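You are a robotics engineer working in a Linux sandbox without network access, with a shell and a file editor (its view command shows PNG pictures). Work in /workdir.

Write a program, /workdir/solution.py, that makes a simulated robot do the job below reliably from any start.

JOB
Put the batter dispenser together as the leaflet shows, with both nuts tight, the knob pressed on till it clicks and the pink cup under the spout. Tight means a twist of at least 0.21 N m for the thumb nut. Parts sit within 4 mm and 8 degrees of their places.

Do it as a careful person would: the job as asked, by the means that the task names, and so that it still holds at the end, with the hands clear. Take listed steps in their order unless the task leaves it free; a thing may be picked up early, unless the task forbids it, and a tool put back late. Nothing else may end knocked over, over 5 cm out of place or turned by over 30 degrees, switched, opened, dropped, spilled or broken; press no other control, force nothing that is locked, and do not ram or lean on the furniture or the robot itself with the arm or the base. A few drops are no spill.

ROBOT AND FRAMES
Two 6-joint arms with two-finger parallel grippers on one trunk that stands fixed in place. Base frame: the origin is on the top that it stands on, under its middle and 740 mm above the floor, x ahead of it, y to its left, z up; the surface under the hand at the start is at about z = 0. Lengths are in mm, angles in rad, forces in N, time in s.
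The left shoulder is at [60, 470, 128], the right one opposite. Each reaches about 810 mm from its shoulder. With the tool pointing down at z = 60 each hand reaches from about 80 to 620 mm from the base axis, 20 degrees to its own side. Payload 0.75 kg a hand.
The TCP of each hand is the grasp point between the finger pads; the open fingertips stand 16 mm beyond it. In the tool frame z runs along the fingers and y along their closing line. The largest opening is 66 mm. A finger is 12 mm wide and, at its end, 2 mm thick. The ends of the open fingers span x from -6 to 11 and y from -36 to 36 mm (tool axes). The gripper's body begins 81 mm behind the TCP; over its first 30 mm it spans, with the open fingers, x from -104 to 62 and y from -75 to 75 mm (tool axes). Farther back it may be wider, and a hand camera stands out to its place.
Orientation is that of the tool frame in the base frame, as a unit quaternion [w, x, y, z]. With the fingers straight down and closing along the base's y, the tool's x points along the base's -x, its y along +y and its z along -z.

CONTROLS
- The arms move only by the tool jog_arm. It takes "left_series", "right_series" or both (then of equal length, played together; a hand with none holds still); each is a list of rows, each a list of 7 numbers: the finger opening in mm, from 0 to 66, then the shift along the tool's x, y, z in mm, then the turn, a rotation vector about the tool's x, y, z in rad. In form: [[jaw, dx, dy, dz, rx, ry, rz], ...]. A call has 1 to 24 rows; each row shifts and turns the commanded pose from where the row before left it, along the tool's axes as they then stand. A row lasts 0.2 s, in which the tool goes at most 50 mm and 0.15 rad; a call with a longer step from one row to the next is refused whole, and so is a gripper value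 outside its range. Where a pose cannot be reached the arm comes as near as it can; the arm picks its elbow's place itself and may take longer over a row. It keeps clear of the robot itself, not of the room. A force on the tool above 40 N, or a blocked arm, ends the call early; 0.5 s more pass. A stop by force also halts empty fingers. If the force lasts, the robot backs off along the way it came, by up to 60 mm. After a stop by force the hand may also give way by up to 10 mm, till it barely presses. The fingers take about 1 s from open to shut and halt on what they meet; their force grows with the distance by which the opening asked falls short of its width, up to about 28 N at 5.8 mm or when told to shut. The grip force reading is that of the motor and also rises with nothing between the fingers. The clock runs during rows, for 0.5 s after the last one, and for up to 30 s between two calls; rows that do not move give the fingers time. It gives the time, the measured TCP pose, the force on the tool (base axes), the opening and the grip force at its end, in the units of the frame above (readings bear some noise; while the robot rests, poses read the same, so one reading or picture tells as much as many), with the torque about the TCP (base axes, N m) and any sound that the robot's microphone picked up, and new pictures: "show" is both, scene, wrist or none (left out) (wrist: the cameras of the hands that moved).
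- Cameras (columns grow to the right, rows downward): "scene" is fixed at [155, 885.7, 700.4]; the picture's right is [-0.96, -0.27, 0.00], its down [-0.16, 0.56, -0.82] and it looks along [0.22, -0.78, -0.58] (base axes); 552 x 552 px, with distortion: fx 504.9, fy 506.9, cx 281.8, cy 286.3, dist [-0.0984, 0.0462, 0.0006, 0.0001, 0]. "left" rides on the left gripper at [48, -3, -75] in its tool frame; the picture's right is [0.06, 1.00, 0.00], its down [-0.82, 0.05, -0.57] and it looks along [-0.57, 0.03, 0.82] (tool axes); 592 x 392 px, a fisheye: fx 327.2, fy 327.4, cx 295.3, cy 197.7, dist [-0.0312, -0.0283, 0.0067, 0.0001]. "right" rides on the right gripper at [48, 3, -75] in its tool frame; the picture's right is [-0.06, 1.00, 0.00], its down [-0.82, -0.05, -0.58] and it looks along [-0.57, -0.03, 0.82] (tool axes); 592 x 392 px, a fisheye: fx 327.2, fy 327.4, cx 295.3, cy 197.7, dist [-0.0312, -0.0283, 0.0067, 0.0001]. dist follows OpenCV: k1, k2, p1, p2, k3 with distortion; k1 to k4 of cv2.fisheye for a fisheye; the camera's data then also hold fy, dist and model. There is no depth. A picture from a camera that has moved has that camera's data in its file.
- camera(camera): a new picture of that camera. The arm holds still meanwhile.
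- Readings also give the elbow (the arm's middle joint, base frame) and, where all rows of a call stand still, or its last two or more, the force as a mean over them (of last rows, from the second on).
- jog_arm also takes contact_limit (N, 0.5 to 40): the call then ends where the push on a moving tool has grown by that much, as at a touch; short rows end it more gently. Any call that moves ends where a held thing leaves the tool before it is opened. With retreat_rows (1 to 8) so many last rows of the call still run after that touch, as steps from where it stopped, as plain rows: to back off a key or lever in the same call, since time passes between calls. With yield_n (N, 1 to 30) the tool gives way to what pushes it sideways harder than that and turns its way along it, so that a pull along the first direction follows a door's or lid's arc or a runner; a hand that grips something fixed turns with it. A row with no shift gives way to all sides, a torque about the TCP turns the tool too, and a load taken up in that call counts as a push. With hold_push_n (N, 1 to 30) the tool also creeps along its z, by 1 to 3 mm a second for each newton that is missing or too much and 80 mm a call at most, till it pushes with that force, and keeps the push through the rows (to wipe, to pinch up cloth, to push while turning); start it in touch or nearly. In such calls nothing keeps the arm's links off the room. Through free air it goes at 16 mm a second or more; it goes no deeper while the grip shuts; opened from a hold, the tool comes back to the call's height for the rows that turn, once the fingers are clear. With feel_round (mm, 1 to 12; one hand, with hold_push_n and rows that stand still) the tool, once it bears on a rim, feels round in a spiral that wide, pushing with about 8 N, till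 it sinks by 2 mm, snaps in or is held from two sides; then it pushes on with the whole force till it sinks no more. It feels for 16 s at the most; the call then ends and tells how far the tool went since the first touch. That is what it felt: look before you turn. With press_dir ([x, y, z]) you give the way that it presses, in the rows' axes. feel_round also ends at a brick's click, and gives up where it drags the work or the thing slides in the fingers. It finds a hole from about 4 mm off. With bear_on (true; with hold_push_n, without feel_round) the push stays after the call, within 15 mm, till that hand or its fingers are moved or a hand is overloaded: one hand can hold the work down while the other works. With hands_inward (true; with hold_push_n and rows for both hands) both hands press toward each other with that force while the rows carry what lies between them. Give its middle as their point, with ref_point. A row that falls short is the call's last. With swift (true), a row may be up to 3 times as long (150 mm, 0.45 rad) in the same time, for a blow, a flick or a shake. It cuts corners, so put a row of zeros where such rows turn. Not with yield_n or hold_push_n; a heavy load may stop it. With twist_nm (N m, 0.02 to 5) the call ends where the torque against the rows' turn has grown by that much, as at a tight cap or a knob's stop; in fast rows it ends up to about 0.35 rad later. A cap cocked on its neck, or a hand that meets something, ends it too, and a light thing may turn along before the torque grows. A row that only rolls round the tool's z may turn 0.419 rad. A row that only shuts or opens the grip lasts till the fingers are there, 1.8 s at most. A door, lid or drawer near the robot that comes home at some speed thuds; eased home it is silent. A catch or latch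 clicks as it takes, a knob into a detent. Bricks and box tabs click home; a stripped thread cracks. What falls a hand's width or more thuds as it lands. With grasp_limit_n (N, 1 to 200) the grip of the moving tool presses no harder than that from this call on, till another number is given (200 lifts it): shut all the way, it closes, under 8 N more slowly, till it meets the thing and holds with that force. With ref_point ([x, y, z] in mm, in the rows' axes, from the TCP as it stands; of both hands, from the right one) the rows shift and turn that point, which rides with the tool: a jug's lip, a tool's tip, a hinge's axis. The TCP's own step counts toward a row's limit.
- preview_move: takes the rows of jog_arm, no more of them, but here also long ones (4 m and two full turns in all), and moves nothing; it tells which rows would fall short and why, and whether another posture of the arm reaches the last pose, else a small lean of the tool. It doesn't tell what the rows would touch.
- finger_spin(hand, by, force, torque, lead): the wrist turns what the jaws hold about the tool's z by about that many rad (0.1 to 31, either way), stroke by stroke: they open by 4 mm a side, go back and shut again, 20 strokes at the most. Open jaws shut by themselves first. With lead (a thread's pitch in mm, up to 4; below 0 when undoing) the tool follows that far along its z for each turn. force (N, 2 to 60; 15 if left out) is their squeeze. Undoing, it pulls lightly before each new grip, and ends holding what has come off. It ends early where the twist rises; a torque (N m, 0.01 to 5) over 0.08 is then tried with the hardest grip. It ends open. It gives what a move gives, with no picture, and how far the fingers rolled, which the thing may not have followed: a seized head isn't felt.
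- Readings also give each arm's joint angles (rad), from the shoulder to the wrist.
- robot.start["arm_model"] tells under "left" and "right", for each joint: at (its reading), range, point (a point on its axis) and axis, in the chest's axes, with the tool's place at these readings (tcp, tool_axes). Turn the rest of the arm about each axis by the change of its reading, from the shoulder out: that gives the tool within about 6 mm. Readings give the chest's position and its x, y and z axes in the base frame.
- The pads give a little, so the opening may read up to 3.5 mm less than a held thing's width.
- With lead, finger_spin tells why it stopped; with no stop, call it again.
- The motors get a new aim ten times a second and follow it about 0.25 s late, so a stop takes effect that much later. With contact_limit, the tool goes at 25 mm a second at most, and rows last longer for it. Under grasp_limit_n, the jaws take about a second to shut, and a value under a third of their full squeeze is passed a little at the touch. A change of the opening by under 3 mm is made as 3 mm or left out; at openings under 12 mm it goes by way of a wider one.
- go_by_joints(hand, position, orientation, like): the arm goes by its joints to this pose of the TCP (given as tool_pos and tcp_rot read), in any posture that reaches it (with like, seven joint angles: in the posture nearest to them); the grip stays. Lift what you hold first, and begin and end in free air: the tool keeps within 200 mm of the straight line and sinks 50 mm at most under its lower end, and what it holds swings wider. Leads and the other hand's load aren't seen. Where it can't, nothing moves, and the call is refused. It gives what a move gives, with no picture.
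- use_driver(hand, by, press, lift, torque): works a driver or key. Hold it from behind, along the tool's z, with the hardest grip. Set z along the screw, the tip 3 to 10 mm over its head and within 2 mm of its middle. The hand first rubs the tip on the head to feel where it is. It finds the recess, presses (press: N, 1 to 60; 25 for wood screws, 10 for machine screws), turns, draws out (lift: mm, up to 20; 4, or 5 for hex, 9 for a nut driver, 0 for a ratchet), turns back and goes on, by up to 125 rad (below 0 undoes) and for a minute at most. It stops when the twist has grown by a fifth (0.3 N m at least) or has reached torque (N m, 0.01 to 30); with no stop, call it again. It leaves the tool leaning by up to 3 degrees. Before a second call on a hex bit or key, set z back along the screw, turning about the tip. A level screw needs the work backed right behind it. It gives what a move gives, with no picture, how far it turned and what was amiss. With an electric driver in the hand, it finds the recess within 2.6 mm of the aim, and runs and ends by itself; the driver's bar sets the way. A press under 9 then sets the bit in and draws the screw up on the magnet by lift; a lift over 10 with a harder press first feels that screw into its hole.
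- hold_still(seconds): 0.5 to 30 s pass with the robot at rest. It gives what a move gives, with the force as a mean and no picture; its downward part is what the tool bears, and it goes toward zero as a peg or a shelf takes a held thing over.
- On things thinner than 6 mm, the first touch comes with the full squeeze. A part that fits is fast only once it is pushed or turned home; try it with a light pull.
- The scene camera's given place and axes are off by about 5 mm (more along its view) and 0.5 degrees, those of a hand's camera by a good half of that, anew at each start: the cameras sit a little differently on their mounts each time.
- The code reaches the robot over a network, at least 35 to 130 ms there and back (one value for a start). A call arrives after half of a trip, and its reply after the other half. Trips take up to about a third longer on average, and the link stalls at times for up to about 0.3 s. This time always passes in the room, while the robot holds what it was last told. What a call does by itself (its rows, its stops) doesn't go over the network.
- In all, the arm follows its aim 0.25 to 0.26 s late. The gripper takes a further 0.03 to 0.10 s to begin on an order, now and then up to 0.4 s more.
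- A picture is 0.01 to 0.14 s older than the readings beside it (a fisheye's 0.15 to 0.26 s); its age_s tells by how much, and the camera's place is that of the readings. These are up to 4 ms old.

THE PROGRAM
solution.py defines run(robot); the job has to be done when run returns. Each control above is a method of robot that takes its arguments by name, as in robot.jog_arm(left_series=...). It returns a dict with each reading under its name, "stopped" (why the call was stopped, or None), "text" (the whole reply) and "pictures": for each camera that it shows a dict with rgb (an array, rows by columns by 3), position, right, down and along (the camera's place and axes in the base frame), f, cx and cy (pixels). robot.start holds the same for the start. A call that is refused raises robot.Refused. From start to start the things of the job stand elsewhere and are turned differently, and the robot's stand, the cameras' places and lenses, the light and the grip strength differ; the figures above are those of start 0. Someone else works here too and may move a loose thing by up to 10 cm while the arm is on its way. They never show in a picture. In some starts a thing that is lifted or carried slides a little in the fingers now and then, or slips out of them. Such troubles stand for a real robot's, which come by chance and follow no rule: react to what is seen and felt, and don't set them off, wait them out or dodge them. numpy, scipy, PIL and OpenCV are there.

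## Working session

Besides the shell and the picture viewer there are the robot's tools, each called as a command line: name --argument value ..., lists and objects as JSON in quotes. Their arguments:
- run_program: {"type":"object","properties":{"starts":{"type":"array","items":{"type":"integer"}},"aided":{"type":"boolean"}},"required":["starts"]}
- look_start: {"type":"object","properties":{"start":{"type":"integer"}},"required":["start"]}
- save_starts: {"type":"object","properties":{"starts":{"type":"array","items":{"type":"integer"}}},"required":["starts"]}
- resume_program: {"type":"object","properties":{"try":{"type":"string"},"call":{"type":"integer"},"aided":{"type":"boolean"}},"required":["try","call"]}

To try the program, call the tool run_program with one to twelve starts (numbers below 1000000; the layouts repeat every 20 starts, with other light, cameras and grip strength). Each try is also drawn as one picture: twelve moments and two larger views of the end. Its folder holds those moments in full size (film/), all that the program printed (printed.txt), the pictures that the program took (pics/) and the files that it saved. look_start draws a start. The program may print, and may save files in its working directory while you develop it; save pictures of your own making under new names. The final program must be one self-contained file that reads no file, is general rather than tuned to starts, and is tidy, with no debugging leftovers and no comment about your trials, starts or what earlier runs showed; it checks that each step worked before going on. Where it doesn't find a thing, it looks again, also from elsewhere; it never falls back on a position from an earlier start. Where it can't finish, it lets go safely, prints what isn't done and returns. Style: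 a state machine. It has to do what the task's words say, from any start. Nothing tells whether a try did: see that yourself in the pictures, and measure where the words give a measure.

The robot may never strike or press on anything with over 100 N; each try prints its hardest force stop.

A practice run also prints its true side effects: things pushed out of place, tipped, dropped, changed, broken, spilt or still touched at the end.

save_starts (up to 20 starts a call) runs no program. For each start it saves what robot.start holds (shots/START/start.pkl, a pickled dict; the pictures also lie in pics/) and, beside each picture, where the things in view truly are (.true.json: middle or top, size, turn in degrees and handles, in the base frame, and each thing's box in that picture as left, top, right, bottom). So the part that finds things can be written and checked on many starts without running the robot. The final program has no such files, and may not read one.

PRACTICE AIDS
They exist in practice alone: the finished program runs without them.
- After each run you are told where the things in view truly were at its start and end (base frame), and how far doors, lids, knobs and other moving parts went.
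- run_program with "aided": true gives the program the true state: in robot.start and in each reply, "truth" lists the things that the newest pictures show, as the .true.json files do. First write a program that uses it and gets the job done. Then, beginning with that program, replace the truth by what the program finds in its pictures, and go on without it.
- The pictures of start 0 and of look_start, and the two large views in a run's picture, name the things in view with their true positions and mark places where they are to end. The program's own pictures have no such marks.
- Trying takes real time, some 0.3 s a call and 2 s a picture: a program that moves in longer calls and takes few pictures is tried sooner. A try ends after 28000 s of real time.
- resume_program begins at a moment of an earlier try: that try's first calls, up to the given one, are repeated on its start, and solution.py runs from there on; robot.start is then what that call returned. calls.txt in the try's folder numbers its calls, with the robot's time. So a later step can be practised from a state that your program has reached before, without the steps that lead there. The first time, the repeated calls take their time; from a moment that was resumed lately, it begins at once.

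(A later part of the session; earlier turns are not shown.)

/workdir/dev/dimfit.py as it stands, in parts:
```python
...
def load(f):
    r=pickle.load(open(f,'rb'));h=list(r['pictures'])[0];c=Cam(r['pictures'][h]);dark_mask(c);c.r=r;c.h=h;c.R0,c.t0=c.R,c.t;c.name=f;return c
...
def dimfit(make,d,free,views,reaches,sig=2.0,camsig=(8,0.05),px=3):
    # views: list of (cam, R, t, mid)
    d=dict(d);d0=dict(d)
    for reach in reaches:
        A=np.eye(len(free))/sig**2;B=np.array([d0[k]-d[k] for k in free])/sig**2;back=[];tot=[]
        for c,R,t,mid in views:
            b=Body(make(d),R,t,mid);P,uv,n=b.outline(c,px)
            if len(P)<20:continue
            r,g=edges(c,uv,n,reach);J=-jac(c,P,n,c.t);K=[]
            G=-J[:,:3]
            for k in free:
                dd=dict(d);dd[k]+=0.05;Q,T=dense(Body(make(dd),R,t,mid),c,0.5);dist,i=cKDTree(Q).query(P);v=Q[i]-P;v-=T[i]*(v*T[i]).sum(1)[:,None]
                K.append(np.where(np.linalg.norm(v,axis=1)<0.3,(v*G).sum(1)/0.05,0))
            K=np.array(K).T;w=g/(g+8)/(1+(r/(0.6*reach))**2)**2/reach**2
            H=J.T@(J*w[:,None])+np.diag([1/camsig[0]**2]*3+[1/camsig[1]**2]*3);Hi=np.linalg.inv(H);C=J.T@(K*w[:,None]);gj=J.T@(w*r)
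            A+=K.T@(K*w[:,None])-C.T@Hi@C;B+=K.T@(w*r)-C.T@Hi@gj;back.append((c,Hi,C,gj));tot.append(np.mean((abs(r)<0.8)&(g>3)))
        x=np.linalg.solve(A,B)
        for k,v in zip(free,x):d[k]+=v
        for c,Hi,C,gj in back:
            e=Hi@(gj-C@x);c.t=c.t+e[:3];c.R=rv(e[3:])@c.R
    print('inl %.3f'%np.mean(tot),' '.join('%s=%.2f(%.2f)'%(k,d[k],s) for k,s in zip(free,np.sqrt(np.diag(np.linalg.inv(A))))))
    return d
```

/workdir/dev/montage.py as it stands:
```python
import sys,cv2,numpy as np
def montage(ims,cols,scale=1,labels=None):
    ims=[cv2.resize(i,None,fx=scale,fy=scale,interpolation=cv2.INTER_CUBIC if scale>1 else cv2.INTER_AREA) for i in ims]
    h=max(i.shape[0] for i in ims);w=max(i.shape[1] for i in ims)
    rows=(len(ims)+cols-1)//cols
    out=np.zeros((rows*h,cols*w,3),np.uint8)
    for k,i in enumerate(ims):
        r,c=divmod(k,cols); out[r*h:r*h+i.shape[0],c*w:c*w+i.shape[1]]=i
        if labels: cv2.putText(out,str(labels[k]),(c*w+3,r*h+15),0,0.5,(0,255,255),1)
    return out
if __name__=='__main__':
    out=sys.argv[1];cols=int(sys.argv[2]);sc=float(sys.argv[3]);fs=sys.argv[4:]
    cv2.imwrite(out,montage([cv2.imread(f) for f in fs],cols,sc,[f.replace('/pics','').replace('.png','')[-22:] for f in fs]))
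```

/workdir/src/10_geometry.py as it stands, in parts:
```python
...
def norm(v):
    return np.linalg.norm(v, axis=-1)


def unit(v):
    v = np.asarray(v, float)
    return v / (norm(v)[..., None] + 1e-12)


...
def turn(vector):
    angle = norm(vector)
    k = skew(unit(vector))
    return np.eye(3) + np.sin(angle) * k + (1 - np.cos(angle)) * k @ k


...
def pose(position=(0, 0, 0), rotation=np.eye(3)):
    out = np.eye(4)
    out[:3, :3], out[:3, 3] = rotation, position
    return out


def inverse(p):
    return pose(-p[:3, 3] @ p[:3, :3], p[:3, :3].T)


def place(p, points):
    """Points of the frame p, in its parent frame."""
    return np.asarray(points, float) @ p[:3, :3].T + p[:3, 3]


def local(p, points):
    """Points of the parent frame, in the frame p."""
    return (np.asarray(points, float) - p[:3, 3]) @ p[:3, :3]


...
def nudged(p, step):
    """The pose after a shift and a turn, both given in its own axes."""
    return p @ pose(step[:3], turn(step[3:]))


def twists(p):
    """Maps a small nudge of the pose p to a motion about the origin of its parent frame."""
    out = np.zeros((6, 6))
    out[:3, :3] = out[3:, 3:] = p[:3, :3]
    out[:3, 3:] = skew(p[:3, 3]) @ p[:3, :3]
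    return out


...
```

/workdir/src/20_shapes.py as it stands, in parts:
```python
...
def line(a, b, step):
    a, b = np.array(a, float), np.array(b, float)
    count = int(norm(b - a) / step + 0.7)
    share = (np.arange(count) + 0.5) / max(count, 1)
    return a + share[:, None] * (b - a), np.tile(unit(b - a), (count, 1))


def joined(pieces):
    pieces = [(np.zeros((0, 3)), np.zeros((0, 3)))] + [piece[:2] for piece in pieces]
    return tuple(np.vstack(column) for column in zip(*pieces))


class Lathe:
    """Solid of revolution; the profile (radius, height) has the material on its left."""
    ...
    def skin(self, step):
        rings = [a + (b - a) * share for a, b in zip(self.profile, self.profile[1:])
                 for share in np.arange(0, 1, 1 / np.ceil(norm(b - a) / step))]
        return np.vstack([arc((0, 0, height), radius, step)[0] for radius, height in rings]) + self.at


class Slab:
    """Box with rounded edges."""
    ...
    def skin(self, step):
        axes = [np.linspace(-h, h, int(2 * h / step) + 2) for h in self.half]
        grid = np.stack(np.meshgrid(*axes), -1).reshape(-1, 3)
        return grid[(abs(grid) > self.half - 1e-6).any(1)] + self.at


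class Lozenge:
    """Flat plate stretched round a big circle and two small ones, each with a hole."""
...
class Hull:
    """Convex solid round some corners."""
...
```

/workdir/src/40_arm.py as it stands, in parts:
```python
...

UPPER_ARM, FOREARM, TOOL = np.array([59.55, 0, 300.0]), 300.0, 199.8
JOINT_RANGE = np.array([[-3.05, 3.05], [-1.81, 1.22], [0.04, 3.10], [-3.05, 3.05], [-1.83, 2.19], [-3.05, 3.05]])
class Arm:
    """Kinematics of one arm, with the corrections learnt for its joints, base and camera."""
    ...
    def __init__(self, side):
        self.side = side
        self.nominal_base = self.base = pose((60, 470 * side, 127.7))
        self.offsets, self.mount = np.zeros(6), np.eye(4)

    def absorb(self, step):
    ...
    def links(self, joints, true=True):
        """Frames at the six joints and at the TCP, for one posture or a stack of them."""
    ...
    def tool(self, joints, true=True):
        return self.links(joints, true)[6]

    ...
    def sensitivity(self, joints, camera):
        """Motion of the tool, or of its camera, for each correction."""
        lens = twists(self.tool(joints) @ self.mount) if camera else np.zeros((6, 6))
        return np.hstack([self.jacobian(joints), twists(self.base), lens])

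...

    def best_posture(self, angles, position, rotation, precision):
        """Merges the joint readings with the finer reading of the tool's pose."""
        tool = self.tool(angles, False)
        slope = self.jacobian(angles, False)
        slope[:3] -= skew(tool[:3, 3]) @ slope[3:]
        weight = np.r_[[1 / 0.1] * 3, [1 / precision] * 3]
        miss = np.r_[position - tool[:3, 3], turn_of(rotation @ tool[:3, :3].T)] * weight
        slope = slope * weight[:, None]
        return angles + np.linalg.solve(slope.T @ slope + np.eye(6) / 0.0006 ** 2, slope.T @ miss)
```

```bash
cd /workdir; sed -i 's/300.0, 199.8/300.0, 200.0/; s/470 \* side, 127.7/470 * side, 128.1/' src/40_arm.py
python3 - <<'E'
import re
s=open('/workdir/src/40_arm.py').read()
s=s.replace("""        self.offsets, self.mount = np.zeros(6), np.eye(4)
""","""        along, right = unit([-0.5748, 0.0351 * side, 0.8175]), unit([0.0604 * side, 0.9982, 0])
        down = unit(np.cross(along, right))
        self.nominal_mount = self.mount = pose((47.9, -2.8 * side, -75.3), np.c_[np.cross(down, along), down, along])
        self.offsets = np.zeros(6)
""")
s=s.replace("def best_posture(self, angles, position, rotation, precision):\n        \"\"\"Merges the joint readings with the finer reading of the tool's pose.\"\"\"","def read_posture(self, angles, position, rotation, spread):\n        \"\"\"Merges the joint readings with a reading of the tool's pose, good to spread (mm, rad).\"\"\"")
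s=s.replace("weight = np.r_[[1 / 0.1] * 3, [1 / precision] * 3]","weight = 1 / np.repeat(spread, 3)")
s=s.replace("0.0006 ** 2","0.0005 ** 2")
open('/workdir/src/40_arm.py','w').write(s)
E
cat > src/50_view.py <<'E'
# ------------------------------------------------------------------------- pictures

def sample(image, pixels):
    flat = np.asarray(pixels, np.float32).reshape(-1, 2)
    padded = np.vstack([flat, np.zeros((256 - len(flat) % 256, 2), np.float32)]).reshape(-1, 256, 2)
    out = cv2.remap(image, padded, None, cv2.INTER_LINEAR, borderMode=cv2.BORDER_REPLICATE)
    return out.reshape(padded.size // 2, -1)[:len(flat)].reshape(pixels.shape[:-1] + image.shape[2:])


def camera_pose(picture):
    u, _, v = np.linalg.svd(np.c_[picture["right"], picture["down"], picture["along"]])
    return pose(picture["position"], u @ v)


class Mount:
    """The place of a fixed camera, or a small shake of a single picture."""

    def __init__(self, at):
        self.pose = at

    def absorb(self, step):
        self.pose = nudged(self.pose, step)


class View:
    """One picture, with the postures and openings of the arms when it was taken."""

    def __init__(self, picture, owner, joints, openings):
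        self.owner, self.joints, self.openings = owner, joints, openings
        self.rgb, self.shake = np.asarray(picture["rgb"]), Mount(np.eye(4))
        self.focal, self.centre = np.array([picture["f"], picture["fy"]]), np.array([picture["cx"], picture["cy"]])
        self.distortion, self.fisheye = np.array(picture["dist"], float), picture["model"] == "fisheye"
        self.image = cv2.GaussianBlur(16 * np.sqrt(self.rgb.astype(np.float32) + 8), (0, 0), 0.7)
        self.free = np.zeros(self.rgb.shape[:2], np.float32)
        self.free[3:-3, 3:-3] = 1
        self.cache = {}
        self.locate()
        if self.fisheye:
            self.mask_fingers()

    def locate(self):
        if self.fisheye:
            self.pose = self.owner.tool(self.joints[self.owner]) @ self.owner.mount @ self.shake.pose
        else:
            self.pose = self.owner.pose @ self.shake.pose
        self.eye = self.pose[:3, 3]

    def mask_fingers(self):
        rows, columns = np.indices(self.free.shape)
        hidden = (np.hypot(columns - self.centre[0], rows - self.centre[1]) > 0.95 * self.focal[0]).astype(np.uint8)
        for hull in finger_hulls(self.openings[self.owner]):
            points = local(self.owner.mount, hull.skin(4))
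            points = points[points[:, 2] > 0.3 * norm(points)]
            if len(points) > 2:
                cv2.fillConvexPoly(hidden, cv2.convexHull(self.pixels(points).round().astype(np.int32)), 1)
        self.free *= 1 - cv2.dilate(hidden, np.ones((7, 7), np.uint8))

    def pixels(self, points):
        k = self.distortion
        if self.fisheye:
            radius = norm(points[..., :2]) + 1e-9
            angle = np.minimum(np.arctan2(radius, points[..., 2]), 1.5)
            s = angle * angle
            gain = angle * (1 + s * (k[0] + s * (k[1] + s * (k[2] + s * k[3])))) / radius
            return points[..., :2] * gain[..., None] * self.focal + self.centre
        flat = points[..., :2] / np.maximum(points[..., 2:], 1e-3)
        s = np.minimum((flat * flat).sum(-1, keepdims=True), 2)
        lean = 2 * (flat @ k[[3, 2]])[..., None]
        return (flat * (1 + s * (k[0] + s * (k[1] + s * k[4])) + lean) + s * k[[3, 2]]) * self.focal + self.centre

    def project(self, points):
        return self.pixels(local(self.pose, points))

    def rays(self, pixels):
        lens = np.array([[self.focal[0], 0, self.centre[0]], [0, self.focal[1], self.centre[1]], [0, 0, 1]])
        undistort = cv2.fisheye.undistortPoints if self.fisheye else cv2.undistortPoints
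        flat = undistort(np.asarray(pixels, float).reshape(-1, 1, 2), lens, self.distortion).reshape(-1, 2)
        return unit(np.c_[flat, np.ones(len(flat))]) @ self.pose[:3, :3].T

    def normals(self, points, tangents):
        pixels = self.project(points)
        along = unit(self.project(points + 0.1 * tangents) - pixels)
        return pixels, np.stack([along[..., 1], -along[..., 0]], -1)

    def slopes(self, points, normals):
        """Pixels along the normals for each motion of the points about the origin."""
        moved = self.project(points[:, None] + 0.01 * np.eye(3)) - self.project(points)[:, None]
        gain = (moved * normals[:, None]).sum(2) / 0.01
        return np.c_[gain, np.cross(points, gain)]

    def edges(self, pixels, normals, reach):
        """Distance along each normal to the likeliest edge, and that edge's strength."""
        span = int(np.ceil(2 * reach)) + 2
        steps = np.arange(-span, span + 0.1, 0.5)
        across = pixels[:, None] + steps[:, None] * normals[:, None]
        along = (normals[:, ::-1] * [-1, 1])[:, None]
        profile = sum(sample(self.image, across + k * along) for k in (-1, 0, 1)) / 3
        strength, steps = norm(profile[:, 2:] - profile[:, :-2]), steps[2:-2]
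        a, b, c = strength[:, :-2], strength[:, 1:-1], strength[:, 2:]
        merit = np.where((b > a) & (b >= c), b / (b + 10) * np.exp(-0.5 * (steps / reach) ** 2), 0)
        best = (np.arange(len(pixels)), merit.argmax(1))
        a, b, c = a[best], b[best], c[best]
        return steps[best[1]] + 0.25 * (a - c) / np.minimum(a - 2 * b + c, -1e-6), np.where(merit[best] > 0, b, 0)

    def agreement(self, pixels, normals, blur):
        """How well the picture's edges near the pixels lie across the normals, -1 to 1."""
        if blur not in self.cache:
            gx, gy = [cv2.Sobel(self.image, cv2.CV_32F, i, 1 - i, scale=1 / 8) for i in (1, 0)]
            tensor = np.dstack([(gx * gx - gy * gy).sum(2), 2 * (gx * gy).sum(2), (gx * gx + gy * gy).sum(2)])
            tensor = cv2.GaussianBlur(tensor, (0, 0), 0.7)
            grain = tensor[..., :2] / (tensor[..., 2:] + 25) * self.free[..., None]
            self.cache[blur] = cv2.GaussianBlur(grain, (0, 0), blur)
        grain = sample(self.cache[blur], pixels)
        nx, ny = normals[..., 0], normals[..., 1]
        return grain[..., 0] * (nx * nx - ny * ny) + grain[..., 1] * 2 * nx * ny


E
cat > src/30_parts.py <<'E'
def finger_hulls(opening):
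    out=[]
    for s in(-1,1):
        h=opening/2
        out.append(Hull([(x,s*(h+y),z) for x,y,z in [(-2,0,16),(8,0,16),(-2,2,16),(8,2,16),(30,4,-52),(-30,4,-52),(30,24,-52),(-30,24,-52),(24,4,-80),(-24,4,-80),(24,24,-80),(-24,24,-80)]]))
    return out
E
cat > dev/build.sh <<'E'
#!/bin/bash
cd /workdir; cat src/*.py > dev/core.py
E
chmod +x dev/build.sh; dev/build.sh
cat > dev/off.py <<'E'
"""offline helpers"""
import sys,pickle,glob,time
sys.path.insert(0,'/workdir/dev')
from core import *
from montage import montage
from scipy.spatial import cKDTree
np.set_printoptions(precision=2,suppress=True,linewidth=200)
J6=[0,1,3,4,5,6]
def loadview(f,arms):
    r=pickle.load(open(f,'rb'));h=r['hand'];l=r['last'];pic=r['pictures'][h]
    J={arms[k]:np.array(l[k+'_joint angles'])[J6] for k in arms};O={arms[k]:l[k+'_opening'] for k in arms}
    T=camera_pose(pic)@inverse(arms[h].nominal_mount);J[arms[h]]=arms[h].read_posture(J[arms[h]],T[:3,3],T[:3,:3],(0.05,0.0001))
    v=View(pic,arms[h],J,O);v.name=f;v.r=r;return v
def canvas(v,s,g=0.7): return cv2.resize((255*(v.rgb[...,::-1]/255.)**g).astype(np.uint8),None,fx=s,fy=s,interpolation=cv2.INTER_CUBIC)
def dots(im,uv,s,col,r=None):
    for u in (uv+.5)*s-.5:
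        if abs(u).max()<9000: cv2.circle(im,tuple(int(x) for x in np.round(u*16)),int(r or 8+3*s),col,-1,cv2.LINE_AA,4)
def crop(v,im,s,c,w,h=None):
    h=h or w;c=np.array(c)*s;x,y=int(c[0]-w/2),int(c[1]-h/2);p=cv2.copyMakeBorder(im,h,h,w,w,0);x=int(np.clip(x,-w,im.shape[1]));y=int(np.clip(y,-h,im.shape[0]));o=p[y+h:y+2*h,x+w:x+2*w]
    return o[::-1,::-1].copy() if v.fisheye else o.copy()
E
cat > src/60_world.py <<'E'
# ------------------------------------------------------------------------ the world

class Part:
    """A rigid thing. Its frame is given in the world, or in the tool of the arm that holds it."""

    def __init__(self, name, solids):
        self.name, self.solids = name, solids
        self.skin = np.vstack([solid.skin(5) for solid in solids])
        self.middle = (self.skin.min(0) + self.skin.max(0)) / 2
        self.reach = norm(self.skin - self.middle).max()
        self.frame, self.holder = None, None

    def absorb(self, step):
        self.frame = nudged(self.frame @ pose(self.middle), step) @ pose(-self.middle)

    def pose_at(self, joints):
        return self.frame if self.holder is None else self.holder.tool(joints[self.holder]) @ self.frame

    def hides(self, at, points, eye):
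        points, eye = local(at, points), local(at, eye)
        way = unit(points - eye)
        near = norm(np.cross(way, self.middle - eye)) < self.reach
        hidden = np.zeros(len(points), bool)
        if near.any():
            hidden[near] = np.any([solid.hides(points[near], eye) for solid in self.solids], 0)
        return hidden

    def outline(self, at, view, spacing=3.0):
        """Points and tangents of the outline that the part does not hide itself."""
        eye = local(at, view.eye)
        step = spacing * max(norm(eye - self.middle), 60) / view.focal[0]
        points, tangents = joined([solid.outline(eye, step) for solid in self.solids])
        points, tangents = place(at, points), tangents @ at[:3, :3].T
        shown = ~self.hides(at, points, view.eye)
        return points[shown], tangents[shown]


class World:
    """Kalman filter over the arms' corrections, the scene camera and the parts' poses."""

    def __init__(self):
        self.slots, self.covariance, self.parts = {}, np.zeros((0, 0)), []

    def enter(self, item, spread):
        """Gives an item of the state a fresh uncertainty, a vector of spreads or a covariance."""
        size = len(self.covariance)
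        if item not in self.slots:
            self.slots[item] = np.arange(size, size + len(spread))
            self.covariance = np.pad(self.covariance, (0, len(spread)))
        self.covariance[self.slots[item]] = self.covariance[:, self.slots[item]] = 0
        self.loosen(item, spread)

    def loosen(self, item, spread):
        spread = np.asarray(spread, float)
        self.covariance[np.ix_(self.slots[item], self.slots[item])] += np.diag(spread ** 2) if spread.ndim == 1 else spread

    def put(self, part, frame, spread, holder=None):
        """Sets a part's frame; spread is along and about the axes of that frame's parent."""
        part.frame, part.holder = frame, holder
        axes = np.kron(np.eye(2), frame[:3, :3].T)
        self.enter(part, axes @ np.diag(np.square(spread)) @ axes.T)
        if part not in self.parts:
            self.parts.append(part)

    def lose(self, part):
        part.frame = part.holder = None
        if part in self.parts:
            self.parts.remove(part)

    def visible(self, view, part, at=None, spacing=3.0):
        """Points, pixels and normals of the part's outline, as far as nothing hides it."""
        points, tangents = part.outline(part.pose_at(view.joints) if at is None else at, view, spacing)
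        pixels, normals = view.normals(points, tangents)
        shown = self.in_sight(view, points, pixels, part)
        return points[shown], pixels[shown], normals[shown]

    def in_sight(self, view, points, pixels, but=None):
        shown = sample(view.free, pixels) > 0.99
        for other in self.parts:
            if other is not but and shown.any():
                shown[shown] = ~other.hides(other.pose_at(view.joints), points[shown], view.eye)
        for arm, joints in view.joints.items():
            if arm is not view.owner and shown.any():
                shown[shown] = ~arm_hides(arm.links(joints), view.openings[arm], points[shown], view.eye)
        return shown

    def motions(self, view, part):
        """Motion of the part against the camera, for each number of the state."""
        out = np.zeros((6, len(self.covariance)))
        out[:, self.slots[part]] = twists(part.pose_at(view.joints) @ pose(part.middle))
        if part.holder is not None:
            out[:, self.slots[part.holder]] = part.holder.sensitivity(view.joints[part.holder], False)
        if view.fisheye:
            out[:, self.slots[view.owner]] -= view.owner.sensitivity(view.joints[view.owner], True)
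        else:
            out[:, self.slots[view.owner]] -= twists(view.owner.pose)
        return out

    def support(self, views, part, at=None):
        """The share of the part's visible outline that lies on edges, and its number of points."""
        found = []
        for view in views:
            _, pixels, normals = self.visible(view, part, at)
            if len(pixels):
                miss, strength = view.edges(pixels, normals, 1.0)
                found.extend((abs(miss) < 0.9) & (strength > 3))
        return np.mean(found) if found else 0.0, len(found)

    def fit(self, views, parts, reaches=(3, 2, 1.5, 1, 1), search=0):
        """Updates the state from the edges that the parts show in the views."""
        items = [item for item in self.slots if not isinstance(item, Part) or item.frame is not None]
        size = len(self.covariance)
        prior = np.linalg.inv(self.covariance)
        shake_prior = np.diag(np.repeat([0.15, 0.0005], 3) ** -2.0)
        total, shakes = np.zeros(size), [np.zeros(6) for _ in views]
        for view in views:
            view.shake.pose = np.eye(4)
            view.locate()
        for i, reach in enumerate(([3] if search else []) + list(reaches)):
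            terms = [self.edge_terms(view, parts, reach, search if i == 0 else 0) for view in views]
            step, shake_steps = np.zeros(size), [np.zeros(6) for _ in views]
            for _ in range(3):
                information, pull, backs = prior.copy(), -prior @ total, []
                for rows, shake, shake_step in zip(terms, shakes, shake_steps):
                    both, push = np.zeros((size + 6, size + 6)), np.zeros(size + 6)
                    for slopes, motion, miss, weight in rows:
                        rest = miss - slopes @ (motion @ np.r_[step, shake_step])
                        weight = weight / (1 + (rest / (0.6 * reach)) ** 2) ** 2 if i or not search else weight
                        both += motion.T @ (slopes.T @ (slopes * weight[:, None])) @ motion
                        push += motion.T @ (slopes.T @ (weight * miss))
                    ease = np.linalg.inv(both[size:, size:] + shake_prior)
                    link, own = both[:size, size:], push[size:] - shake_prior @ shake
                    information += both[:size, :size] - link @ ease @ link.T
                    pull += push[:size] - link @ ease @ own
                    backs.append((ease, link, own))
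                step = np.linalg.solve(information, pull)
                shake_steps = [ease @ (own - link.T @ step) for ease, link, own in backs]
            total += step
            for item in items:
                item.absorb(step[self.slots[item]])
            for view, shake, shake_step in zip(views, shakes, shake_steps):
                shake += shake_step
                view.shake.absorb(shake_step)
                view.locate()
        covariance = np.linalg.inv(information)
        self.covariance = (covariance + covariance.T) / 2

    def edge_terms(self, view, parts, reach, search):
        rows = []
        for part in parts:
            points, pixels, normals = self.visible(view, part)
            if len(points) < 8:
                continue
            if search:
                steps = np.arange(-search, search + 1, 2)
                shifts = np.stack(np.meshgrid(steps, steps), -1).reshape(-1, 1, 2)
                merit = view.agreement(pixels + shifts, normals, 1.5).mean(1)
                miss = normals @ shifts[merit.argmax(), 0]
                weight = np.full(len(miss), 0.1 * max(merit.max() - 0.15, 0))
            else:
                miss, strength = view.edges(pixels, normals, reach)
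                weight = strength / (strength + 8) / reach ** 2
            motion = np.c_[self.motions(view, part), -twists(view.pose)]
            rows.append((view.slopes(points, normals), motion, miss, weight))
        return rows


E
cat >> src/30_parts.py <<'E'
def arm_hides(frames,opening,points,eye): return np.zeros(len(points),bool)
def stand_solids():
    post=[(0,25),(7.9,25),(7.9,160),(3.85,160),(3.85,179.5),(3,181),(0,181)]
    return [Slab((115,65,7.5),(0,0,17.5),2),Lathe(post,(95,0,0),soft=(4,)),Lathe(post,(-95,0,0),soft=(4,)),Lathe([(21.6,25),(24.7,25),(24.7,32.5),(21.6,32.5),(21.6,25)])]
E
dev/build.sh; cat > dev/t4.py <<'E'
from off import *
def setup(run='006_start14'):
    arms=dict(left=Arm(1),right=Arm(-1));W=World()
    for a in arms.values():W.enter(a,a.SPREAD)
    S=Part('stand',stand_solids());W.put(S,pose((281,-22,12),turn(-Z*np.pi/2)),[0.5,0.5,0.2,.001,.001,.005])
    V=[loadview(f,arms) for f in sorted(glob.glob(f'/workdir/runs/{run}/[lr]c*.pkl'))]
    t=time.time();W.fit(V,[S],(4,3,2,1.5,1,1),search=30);print(time.time()-t,[round(W.support([v],S)[0],2) for v in V])
    return arms,W,S,V
if __name__=='__main__':
    arms,W,S,V=setup()
    for a in arms.values(): print(a.offsets*1000,a.base[:3,3],a.mount[:3,3],np.sqrt(np.diag(W.covariance))[W.slots[a]]*np.where(a.SPREAD<1,1000,1))
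    ims=[]
    for n in('g6','g7','g0','g2'):
        v=loadview(f'/workdir/runs/006_start14/{n}.pkl',arms);T=arms['left'].tool(v.joints[arms['left']]);s=3 if n in('g6','g7') else 3.4;im=canvas(v,s,0.5)
        e=local(T,v.eye);print(n,e)
        if abs(e[1])>abs(e[0]): G=lambda a,z:np.stack([a,np.full(np.shape(a),33*np.sign(e[1]) if n=='g6' else 0),z],-1)
        else: G=lambda a,z:np.stack([np.zeros(np.shape(a)),a,z],-1)
        st=10 if n in('g6','g7') else 20
        a,z=np.meshgrid(np.arange(-120,121,st),np.arange(-240,21,st));P=G(a,z).reshape(-1,3)
        dots(im,v.project(place(T,P)),s,(0,255,255),20);dots(im,v.project(place(T,P[(a.ravel()==0)|(z.ravel()%100==0)])),s,(0,0,255),36)
        ims.append(crop(v,im,s,v.project(place(T,[0,0,-40 if st==10 else -100])),800,800))
    cv2.imwrite('/workdir/view/a.png',montage(ims,2,1))
E
cd dev; python3 t4.py
```

```text
1.1389660835266113 [np.float64(0.81), np.float64(0.91), np.float64(0.9), np.float64(0.88), np.float64(0.83), np.float64(0.82), np.float64(0.94), np.float64(0.87), np.float64(0.86), np.float64(0.89), np.float64(0.88), np.float64(0.8)]
[-11.58  -1.61   0.29  40.24   9.32  18.84] [ 59.53 470.27 128.32] [ 47.24  -1.91 -82.35] [7.09 3.81 2.53 1.01 2.27 6.29 1.76 1.05 1.48 4.32 2.58 6.74 0.56 0.67 0.65 1.79 3.53 4.79]
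[ -1.94  12.22   5.68  11.54 -13.11  -7.1 ] [  58.26 -469.91  126.03] [ 51.13   4.7  -74.85] [7.07 3.39 2.39 0.85 2.16 6.17 1.62 1.   1.26 3.55 2.45 6.74 0.48 0.49 0.52 1.28 3.42 4.8 ]
g6 [  11.25 -170.41  -59.81]
g7 [  11.5  -170.08  -60.13]
g0 [-282.12 -367.55  -49.58]
g2 [-282.14 -368.02  -49.54]
```

View /workdir/view/a.png

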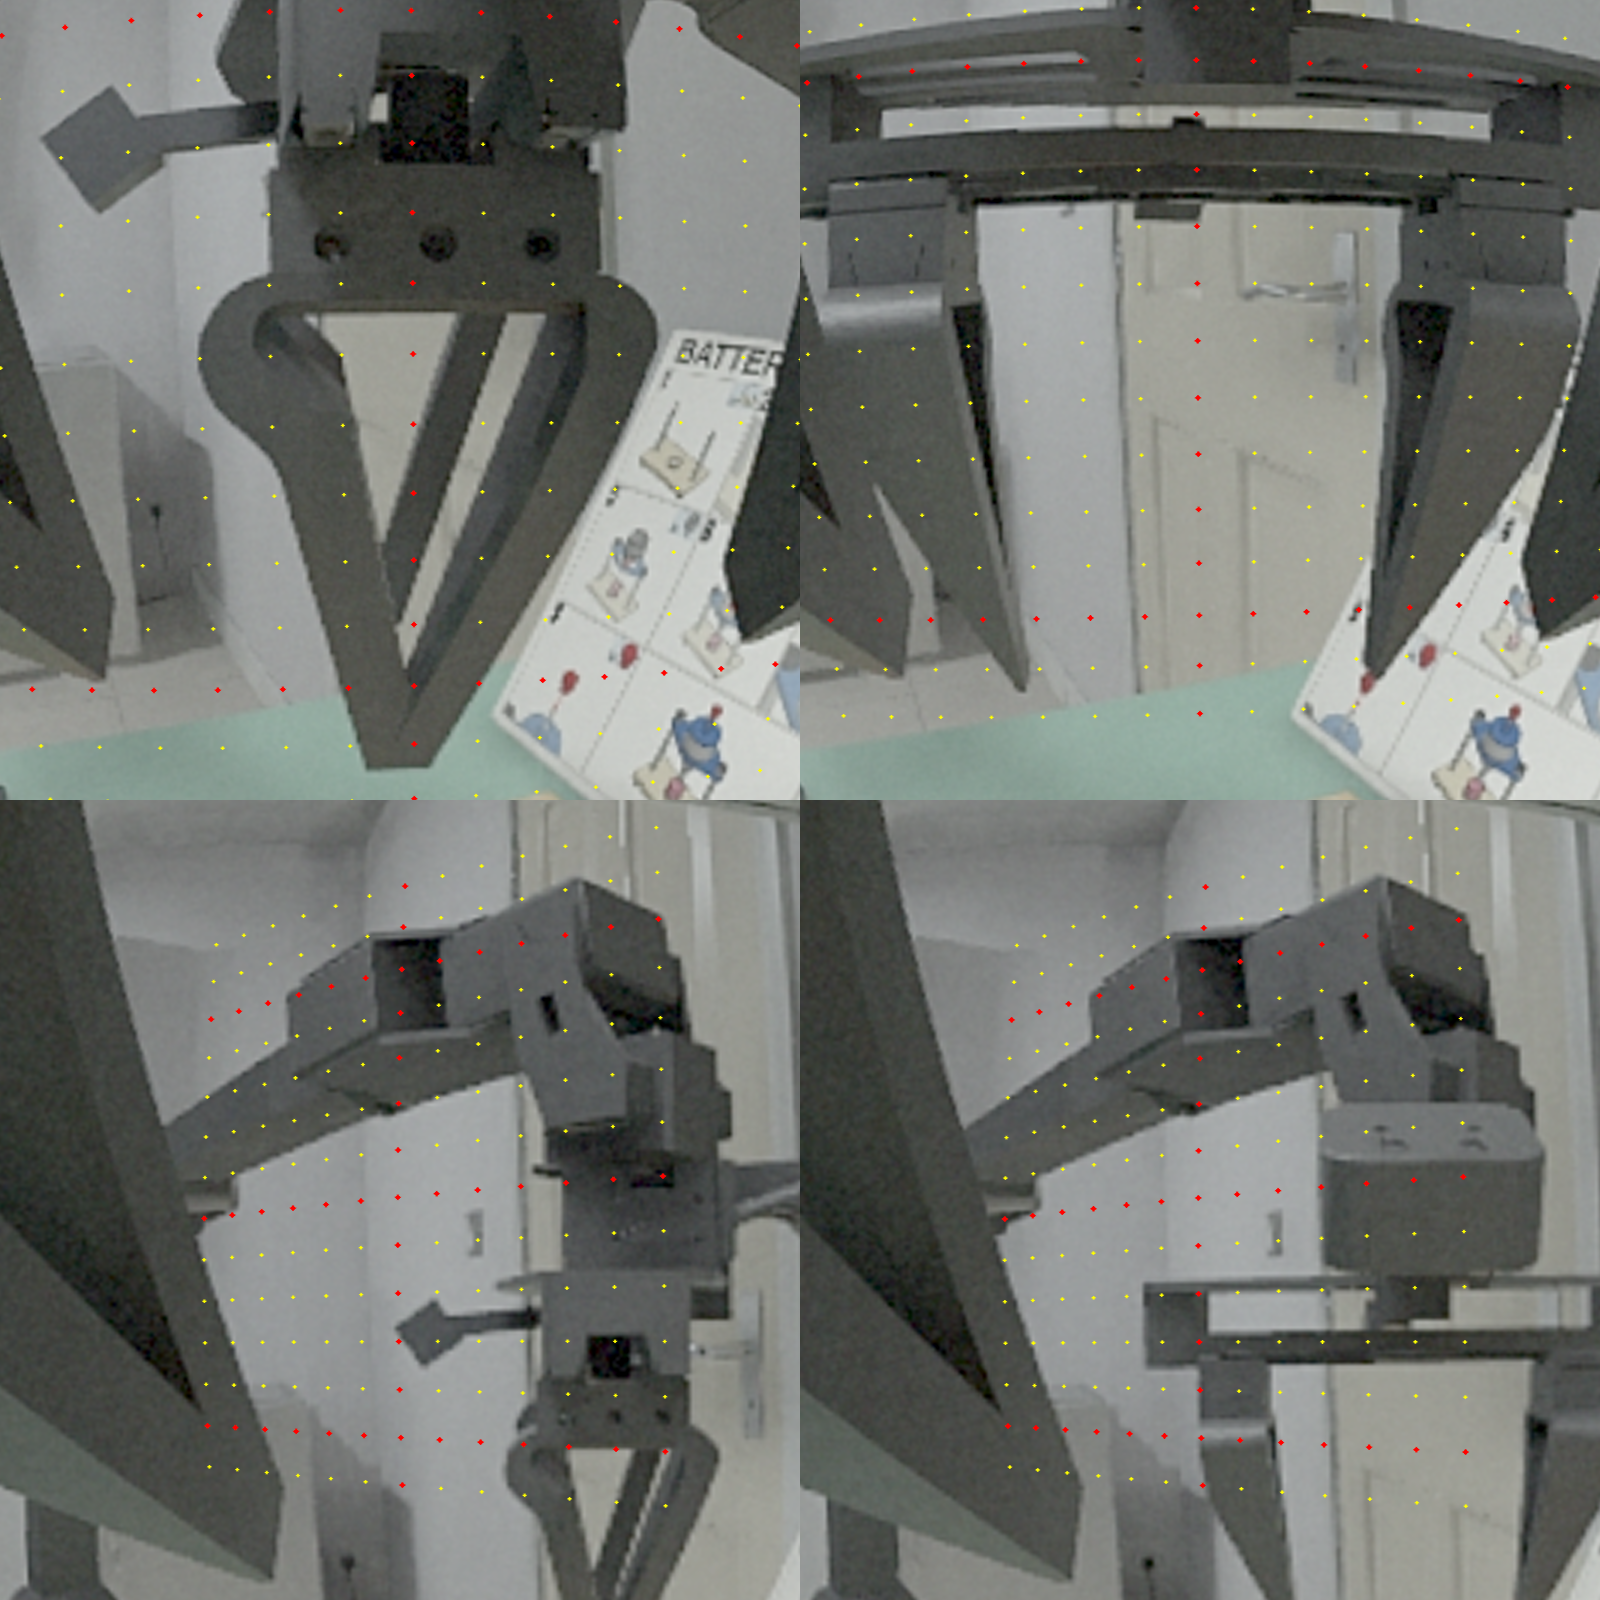

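```bash
cd /workdir/dev; cat > dims2.py <<'E'
from off import *
from t4 import setup
class Wire:
    def __init__(s,segs): s.segs=segs
    def outline(s,eye,step): return joined([line(a,b,step) for a,b in s.segs])
    def hides(s,P,e): return np.zeros(len(P),bool)
    def skin(s,step): return joined([line(a,b,step) for a,b in s.segs])[0]
M=dict(
cup=(dict(r0=18,r1=22.5,z1=27,r2=24,ri=21.5,rb=16,zb=2.5),lambda d:[Lathe([(0,0),(d['r0'],0),(d['r1'],d['z1']),(d['r2'],d['z1']),(d['r2'],30),(d['ri'],30),(d['rb'],d['zb']),(0,d['zb'])])],(408,-90,12),'cup'),
funnel=(dict(rs=7,zs=30,zc=75,r=45,zf=87,zf2=90,rf=50,ri=43.5),lambda d:[Lathe([(5,0),(d['rs'],0),(d['rs'],d['zs']),(d['r'],d['zc']),(d['r'],d['zf']),(d['rf'],d['zf']),(d['rf'],d['zf2']),(d['r'],d['zf2']),(d['r'],135),(d['ri'],135),(d['ri'],d['zc']),(5,d['zs']),(5,0)],soft=(2,3,10,11))],(450,-338,12),'fun'),
rod=(dict(z0=28,r1=8,z1=35,z2=42,z3=46,r=4,zc=95,zc2=99,rc=9,rt=3,zt=184),lambda d:[Lathe([(0,0),(4,0),(4,d['z0']),(d['r1'],d['z1']),(d['r1'],d['z2']),(d['r'],d['z3']),(d['r'],d['zc']),(d['rc'],d['zc']),(d['rc'],d['zc2']),(d['r'],d['zc2']),(d['r'],d['zt']),(d['rt'],186),(0,186)],soft=(3,4)),Lathe([(0,0),(15,0),(15,25),(6,25),(6,1),(0,1)])],(416,-207,12),'rod'),
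lid=(dict(rs=42,z1=7,z2=11,r=46.5,rb=13,rh=4.5),lambda d:[Lathe([(d['rh'],0),(d['rs'],0),(d['rs'],d['z1']),(d['r'],d['z1']),(d['r'],d['z2']),(d['rb'],d['z2']),(d['rb'],30),(d['rh'],30),(d['rh'],0)])],(229,-250,12),'lid'),
nut=(dict(r=15,z1=4,rh=4,rn=9),lambda d:[Lathe([(d['rh'],0),(d['rn'],0),(d['rn'],d['z1']),(d['r'],d['z1']),(d['r'],17),(d['rh'],17),(d['rh'],0)])],(396,153,12),'nut[01]'),
knob=(dict(rn=8,z1=10,r=15,z2=21,rt=12),lambda d:[Lathe([(0,0),(d['rn'],0),(d['rn'],d['z1']),(d['r'],d['z1']),(d['r'],d['z2']),(d['rt'],25),(0,25)])],(349,146,12),'knob'),
yoke=(dict(big=60,small=16,span=95,hole=46,eye=4.5,th=8),lambda d:[Lozenge(d['big'],d['small'],d['span'],d['hole'],d['eye'],d['th'])],(301,263,24),'yoke'),
spring=(dict(r=7.5),lambda d:[Lathe([(0,0),(d['r'],0),(d['r'],28),(0,28)])],(411,16,12),'spr'),
)
def dimstep(W,V,part,make,d,d0,reach,sig=2,prior=(2,2,.2,.003,.003,.01)):
    K=list(d);n=len(K);A=np.diag(np.r_[np.full(n,sig**-2.),np.array(prior)**-2.]);B=np.r_[[(d0[k]-d[k])/sig**2 for k in K],np.zeros(6)]
    for v in V:
        mk=(lambda d:make(d,v)) if make.__code__.co_argcount==2 else make
        part.solids=mk(d);at=part.pose_at(v.joints);P,uv,nn=W.visible(v,part)
        if len(P)<5:continue
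        r,g=v.edges(uv,nn,reach);S=v.slopes(P,nn);cols=[]
        for k in K:
            dd=dict(d);dd[k]+=0.05;e=local(at,v.eye);Q,T=joined([s.outline(e,0.15) for s in mk(dd)]);Q=place(at,Q);T=T@at[:3,:3].T
            i=cKDTree(Q).query(P)[1];x=Q[i]-P;x-=T[i]*(x*T[i]).sum(1)[:,None];cols.append(np.where(norm(x)<0.3,(x*S[:,:3]).sum(1)/0.05,0))
        J=np.c_[np.array(cols).T,S@twists(at@pose(part.middle))];w=g/(g+8)/(1+(r/(0.7*reach))**2)**2/reach**2
        A+=J.T@(J*w[:,None]);B+=J.T@(w*r)
    x=np.linalg.solve(A,B)
    for k,s in zip(K,x):d[k]+=s
    part.absorb(x[n:]);return np.sqrt(np.diag(np.linalg.inv(A)))
def show(W,v,parts,s,size,c=None):
    im=canvas(v,s,0.6)
    for p in parts:
        P,uv,n=W.visible(v,p)
        if len(P): r,g=v.edges(uv,n,1);ok=(abs(r)<0.9)&(g>3);dots(im,uv[ok],s,(0,255,0));dots(im,uv[~ok],s,(0,0,255))
    return crop(v,im,s,v.project(place(parts[0].pose_at(v.joints),parts[0].middle)) if c is None else c,*size)
if __name__=='__main__':
    arms,W,S,V0=setup();ims=[]
    for name in sys.argv[1:]:
        d0,make,at,pat=M[name];d=dict(d0);p=Part(name,make(d));W.put(p,pose(at),[1,1,.2,.002,.002,.01])
        V=[loadview(f,arms) for f in sorted(glob.glob(f'/workdir/runs/006_start14/{pat}*.pkl'))]
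        for reach in(6,5,4,3,3,2,2,2,1.5,1.5,1.2,1,1,1): 
            sd=dimstep(W,V,p,make,d,d0,reach,prior=(2,2,.05,.002,.002,.01))
            if reach<=2 : W.loosen(p,[.3,.3,.01,0,0,0]);W.fit(V,[p],(reach,))
        print(name,p.frame[:3,3],' '.join('%s=%.2f(%.2f)'%(k,d[k],s) for k,s in zip(d,sd)),[round(float(W.support([v],p)[0]),2) for v in V])
        for v in V[:3]:
            dist=norm(v.eye-place(p.frame,p.middle));ims.append(show(W,v,[p],min(4,dist/327*400/(2.0*p.reach)),(400,400)))
    cv2.imwrite('/workdir/view/a.png',montage(ims,4,1))
E
python3 dims2.py cup funnel lid nut knob yoke spring
```

```text
1.103992223739624 [np.float64(0.81), np.float64(0.91), np.float64(0.9), np.float64(0.88), np.float64(0.83), np.float64(0.82), np.float64(0.94), np.float64(0.87), np.float64(0.86), np.float64(0.89), np.float64(0.88), np.float64(0.8)]
cup [407.4  -89.18  11.82] r0=18.20(0.12) r1=24.21(0.22) z1=29.92(0.11) r2=24.95(0.05) ri=22.62(0.05) rb=17.58(0.14) zb=1.32(0.24) [0.89, 0.87]
funnel [ 448.25 -337.07   11.73] rs=8.42(0.23) zs=30.60(0.49) zc=78.23(0.31) r=44.82(0.06) zf=86.82(0.28) zf2=94.78(0.11) rf=51.19(0.08) ri=44.30(0.10) [0.67, 0.6, 0.77]
lid [ 229.32 -249.62   11.78] rs=40.29(0.23) z1=7.35(0.16) z2=11.50(0.10) r=47.02(0.05) rb=12.93(0.07) rh=5.10(0.13) [0.99, 0.89]
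nut [395.4  154.04  11.82] r=15.55(0.05) z1=5.92(0.21) rh=4.13(0.13) rn=8.09(0.64) [0.68, 0.74]
knob [348.65 146.89  11.91] rn=8.96(0.16) z1=11.77(0.16) r=14.98(0.05) z2=21.88(0.13) rt=12.07(0.08) [0.85, 0.91]
yoke [299.7  263.51  24.26] big=60.20(0.07) small=16.10(0.09) span=95.35(0.13) hole=45.67(0.04) eye=4.43(0.10) th=8.04(0.09) [0.94, 0.97, 0.98]
spring [410.99  17.43  11.96] r=7.11(0.06) [0.64, 0.63]
```

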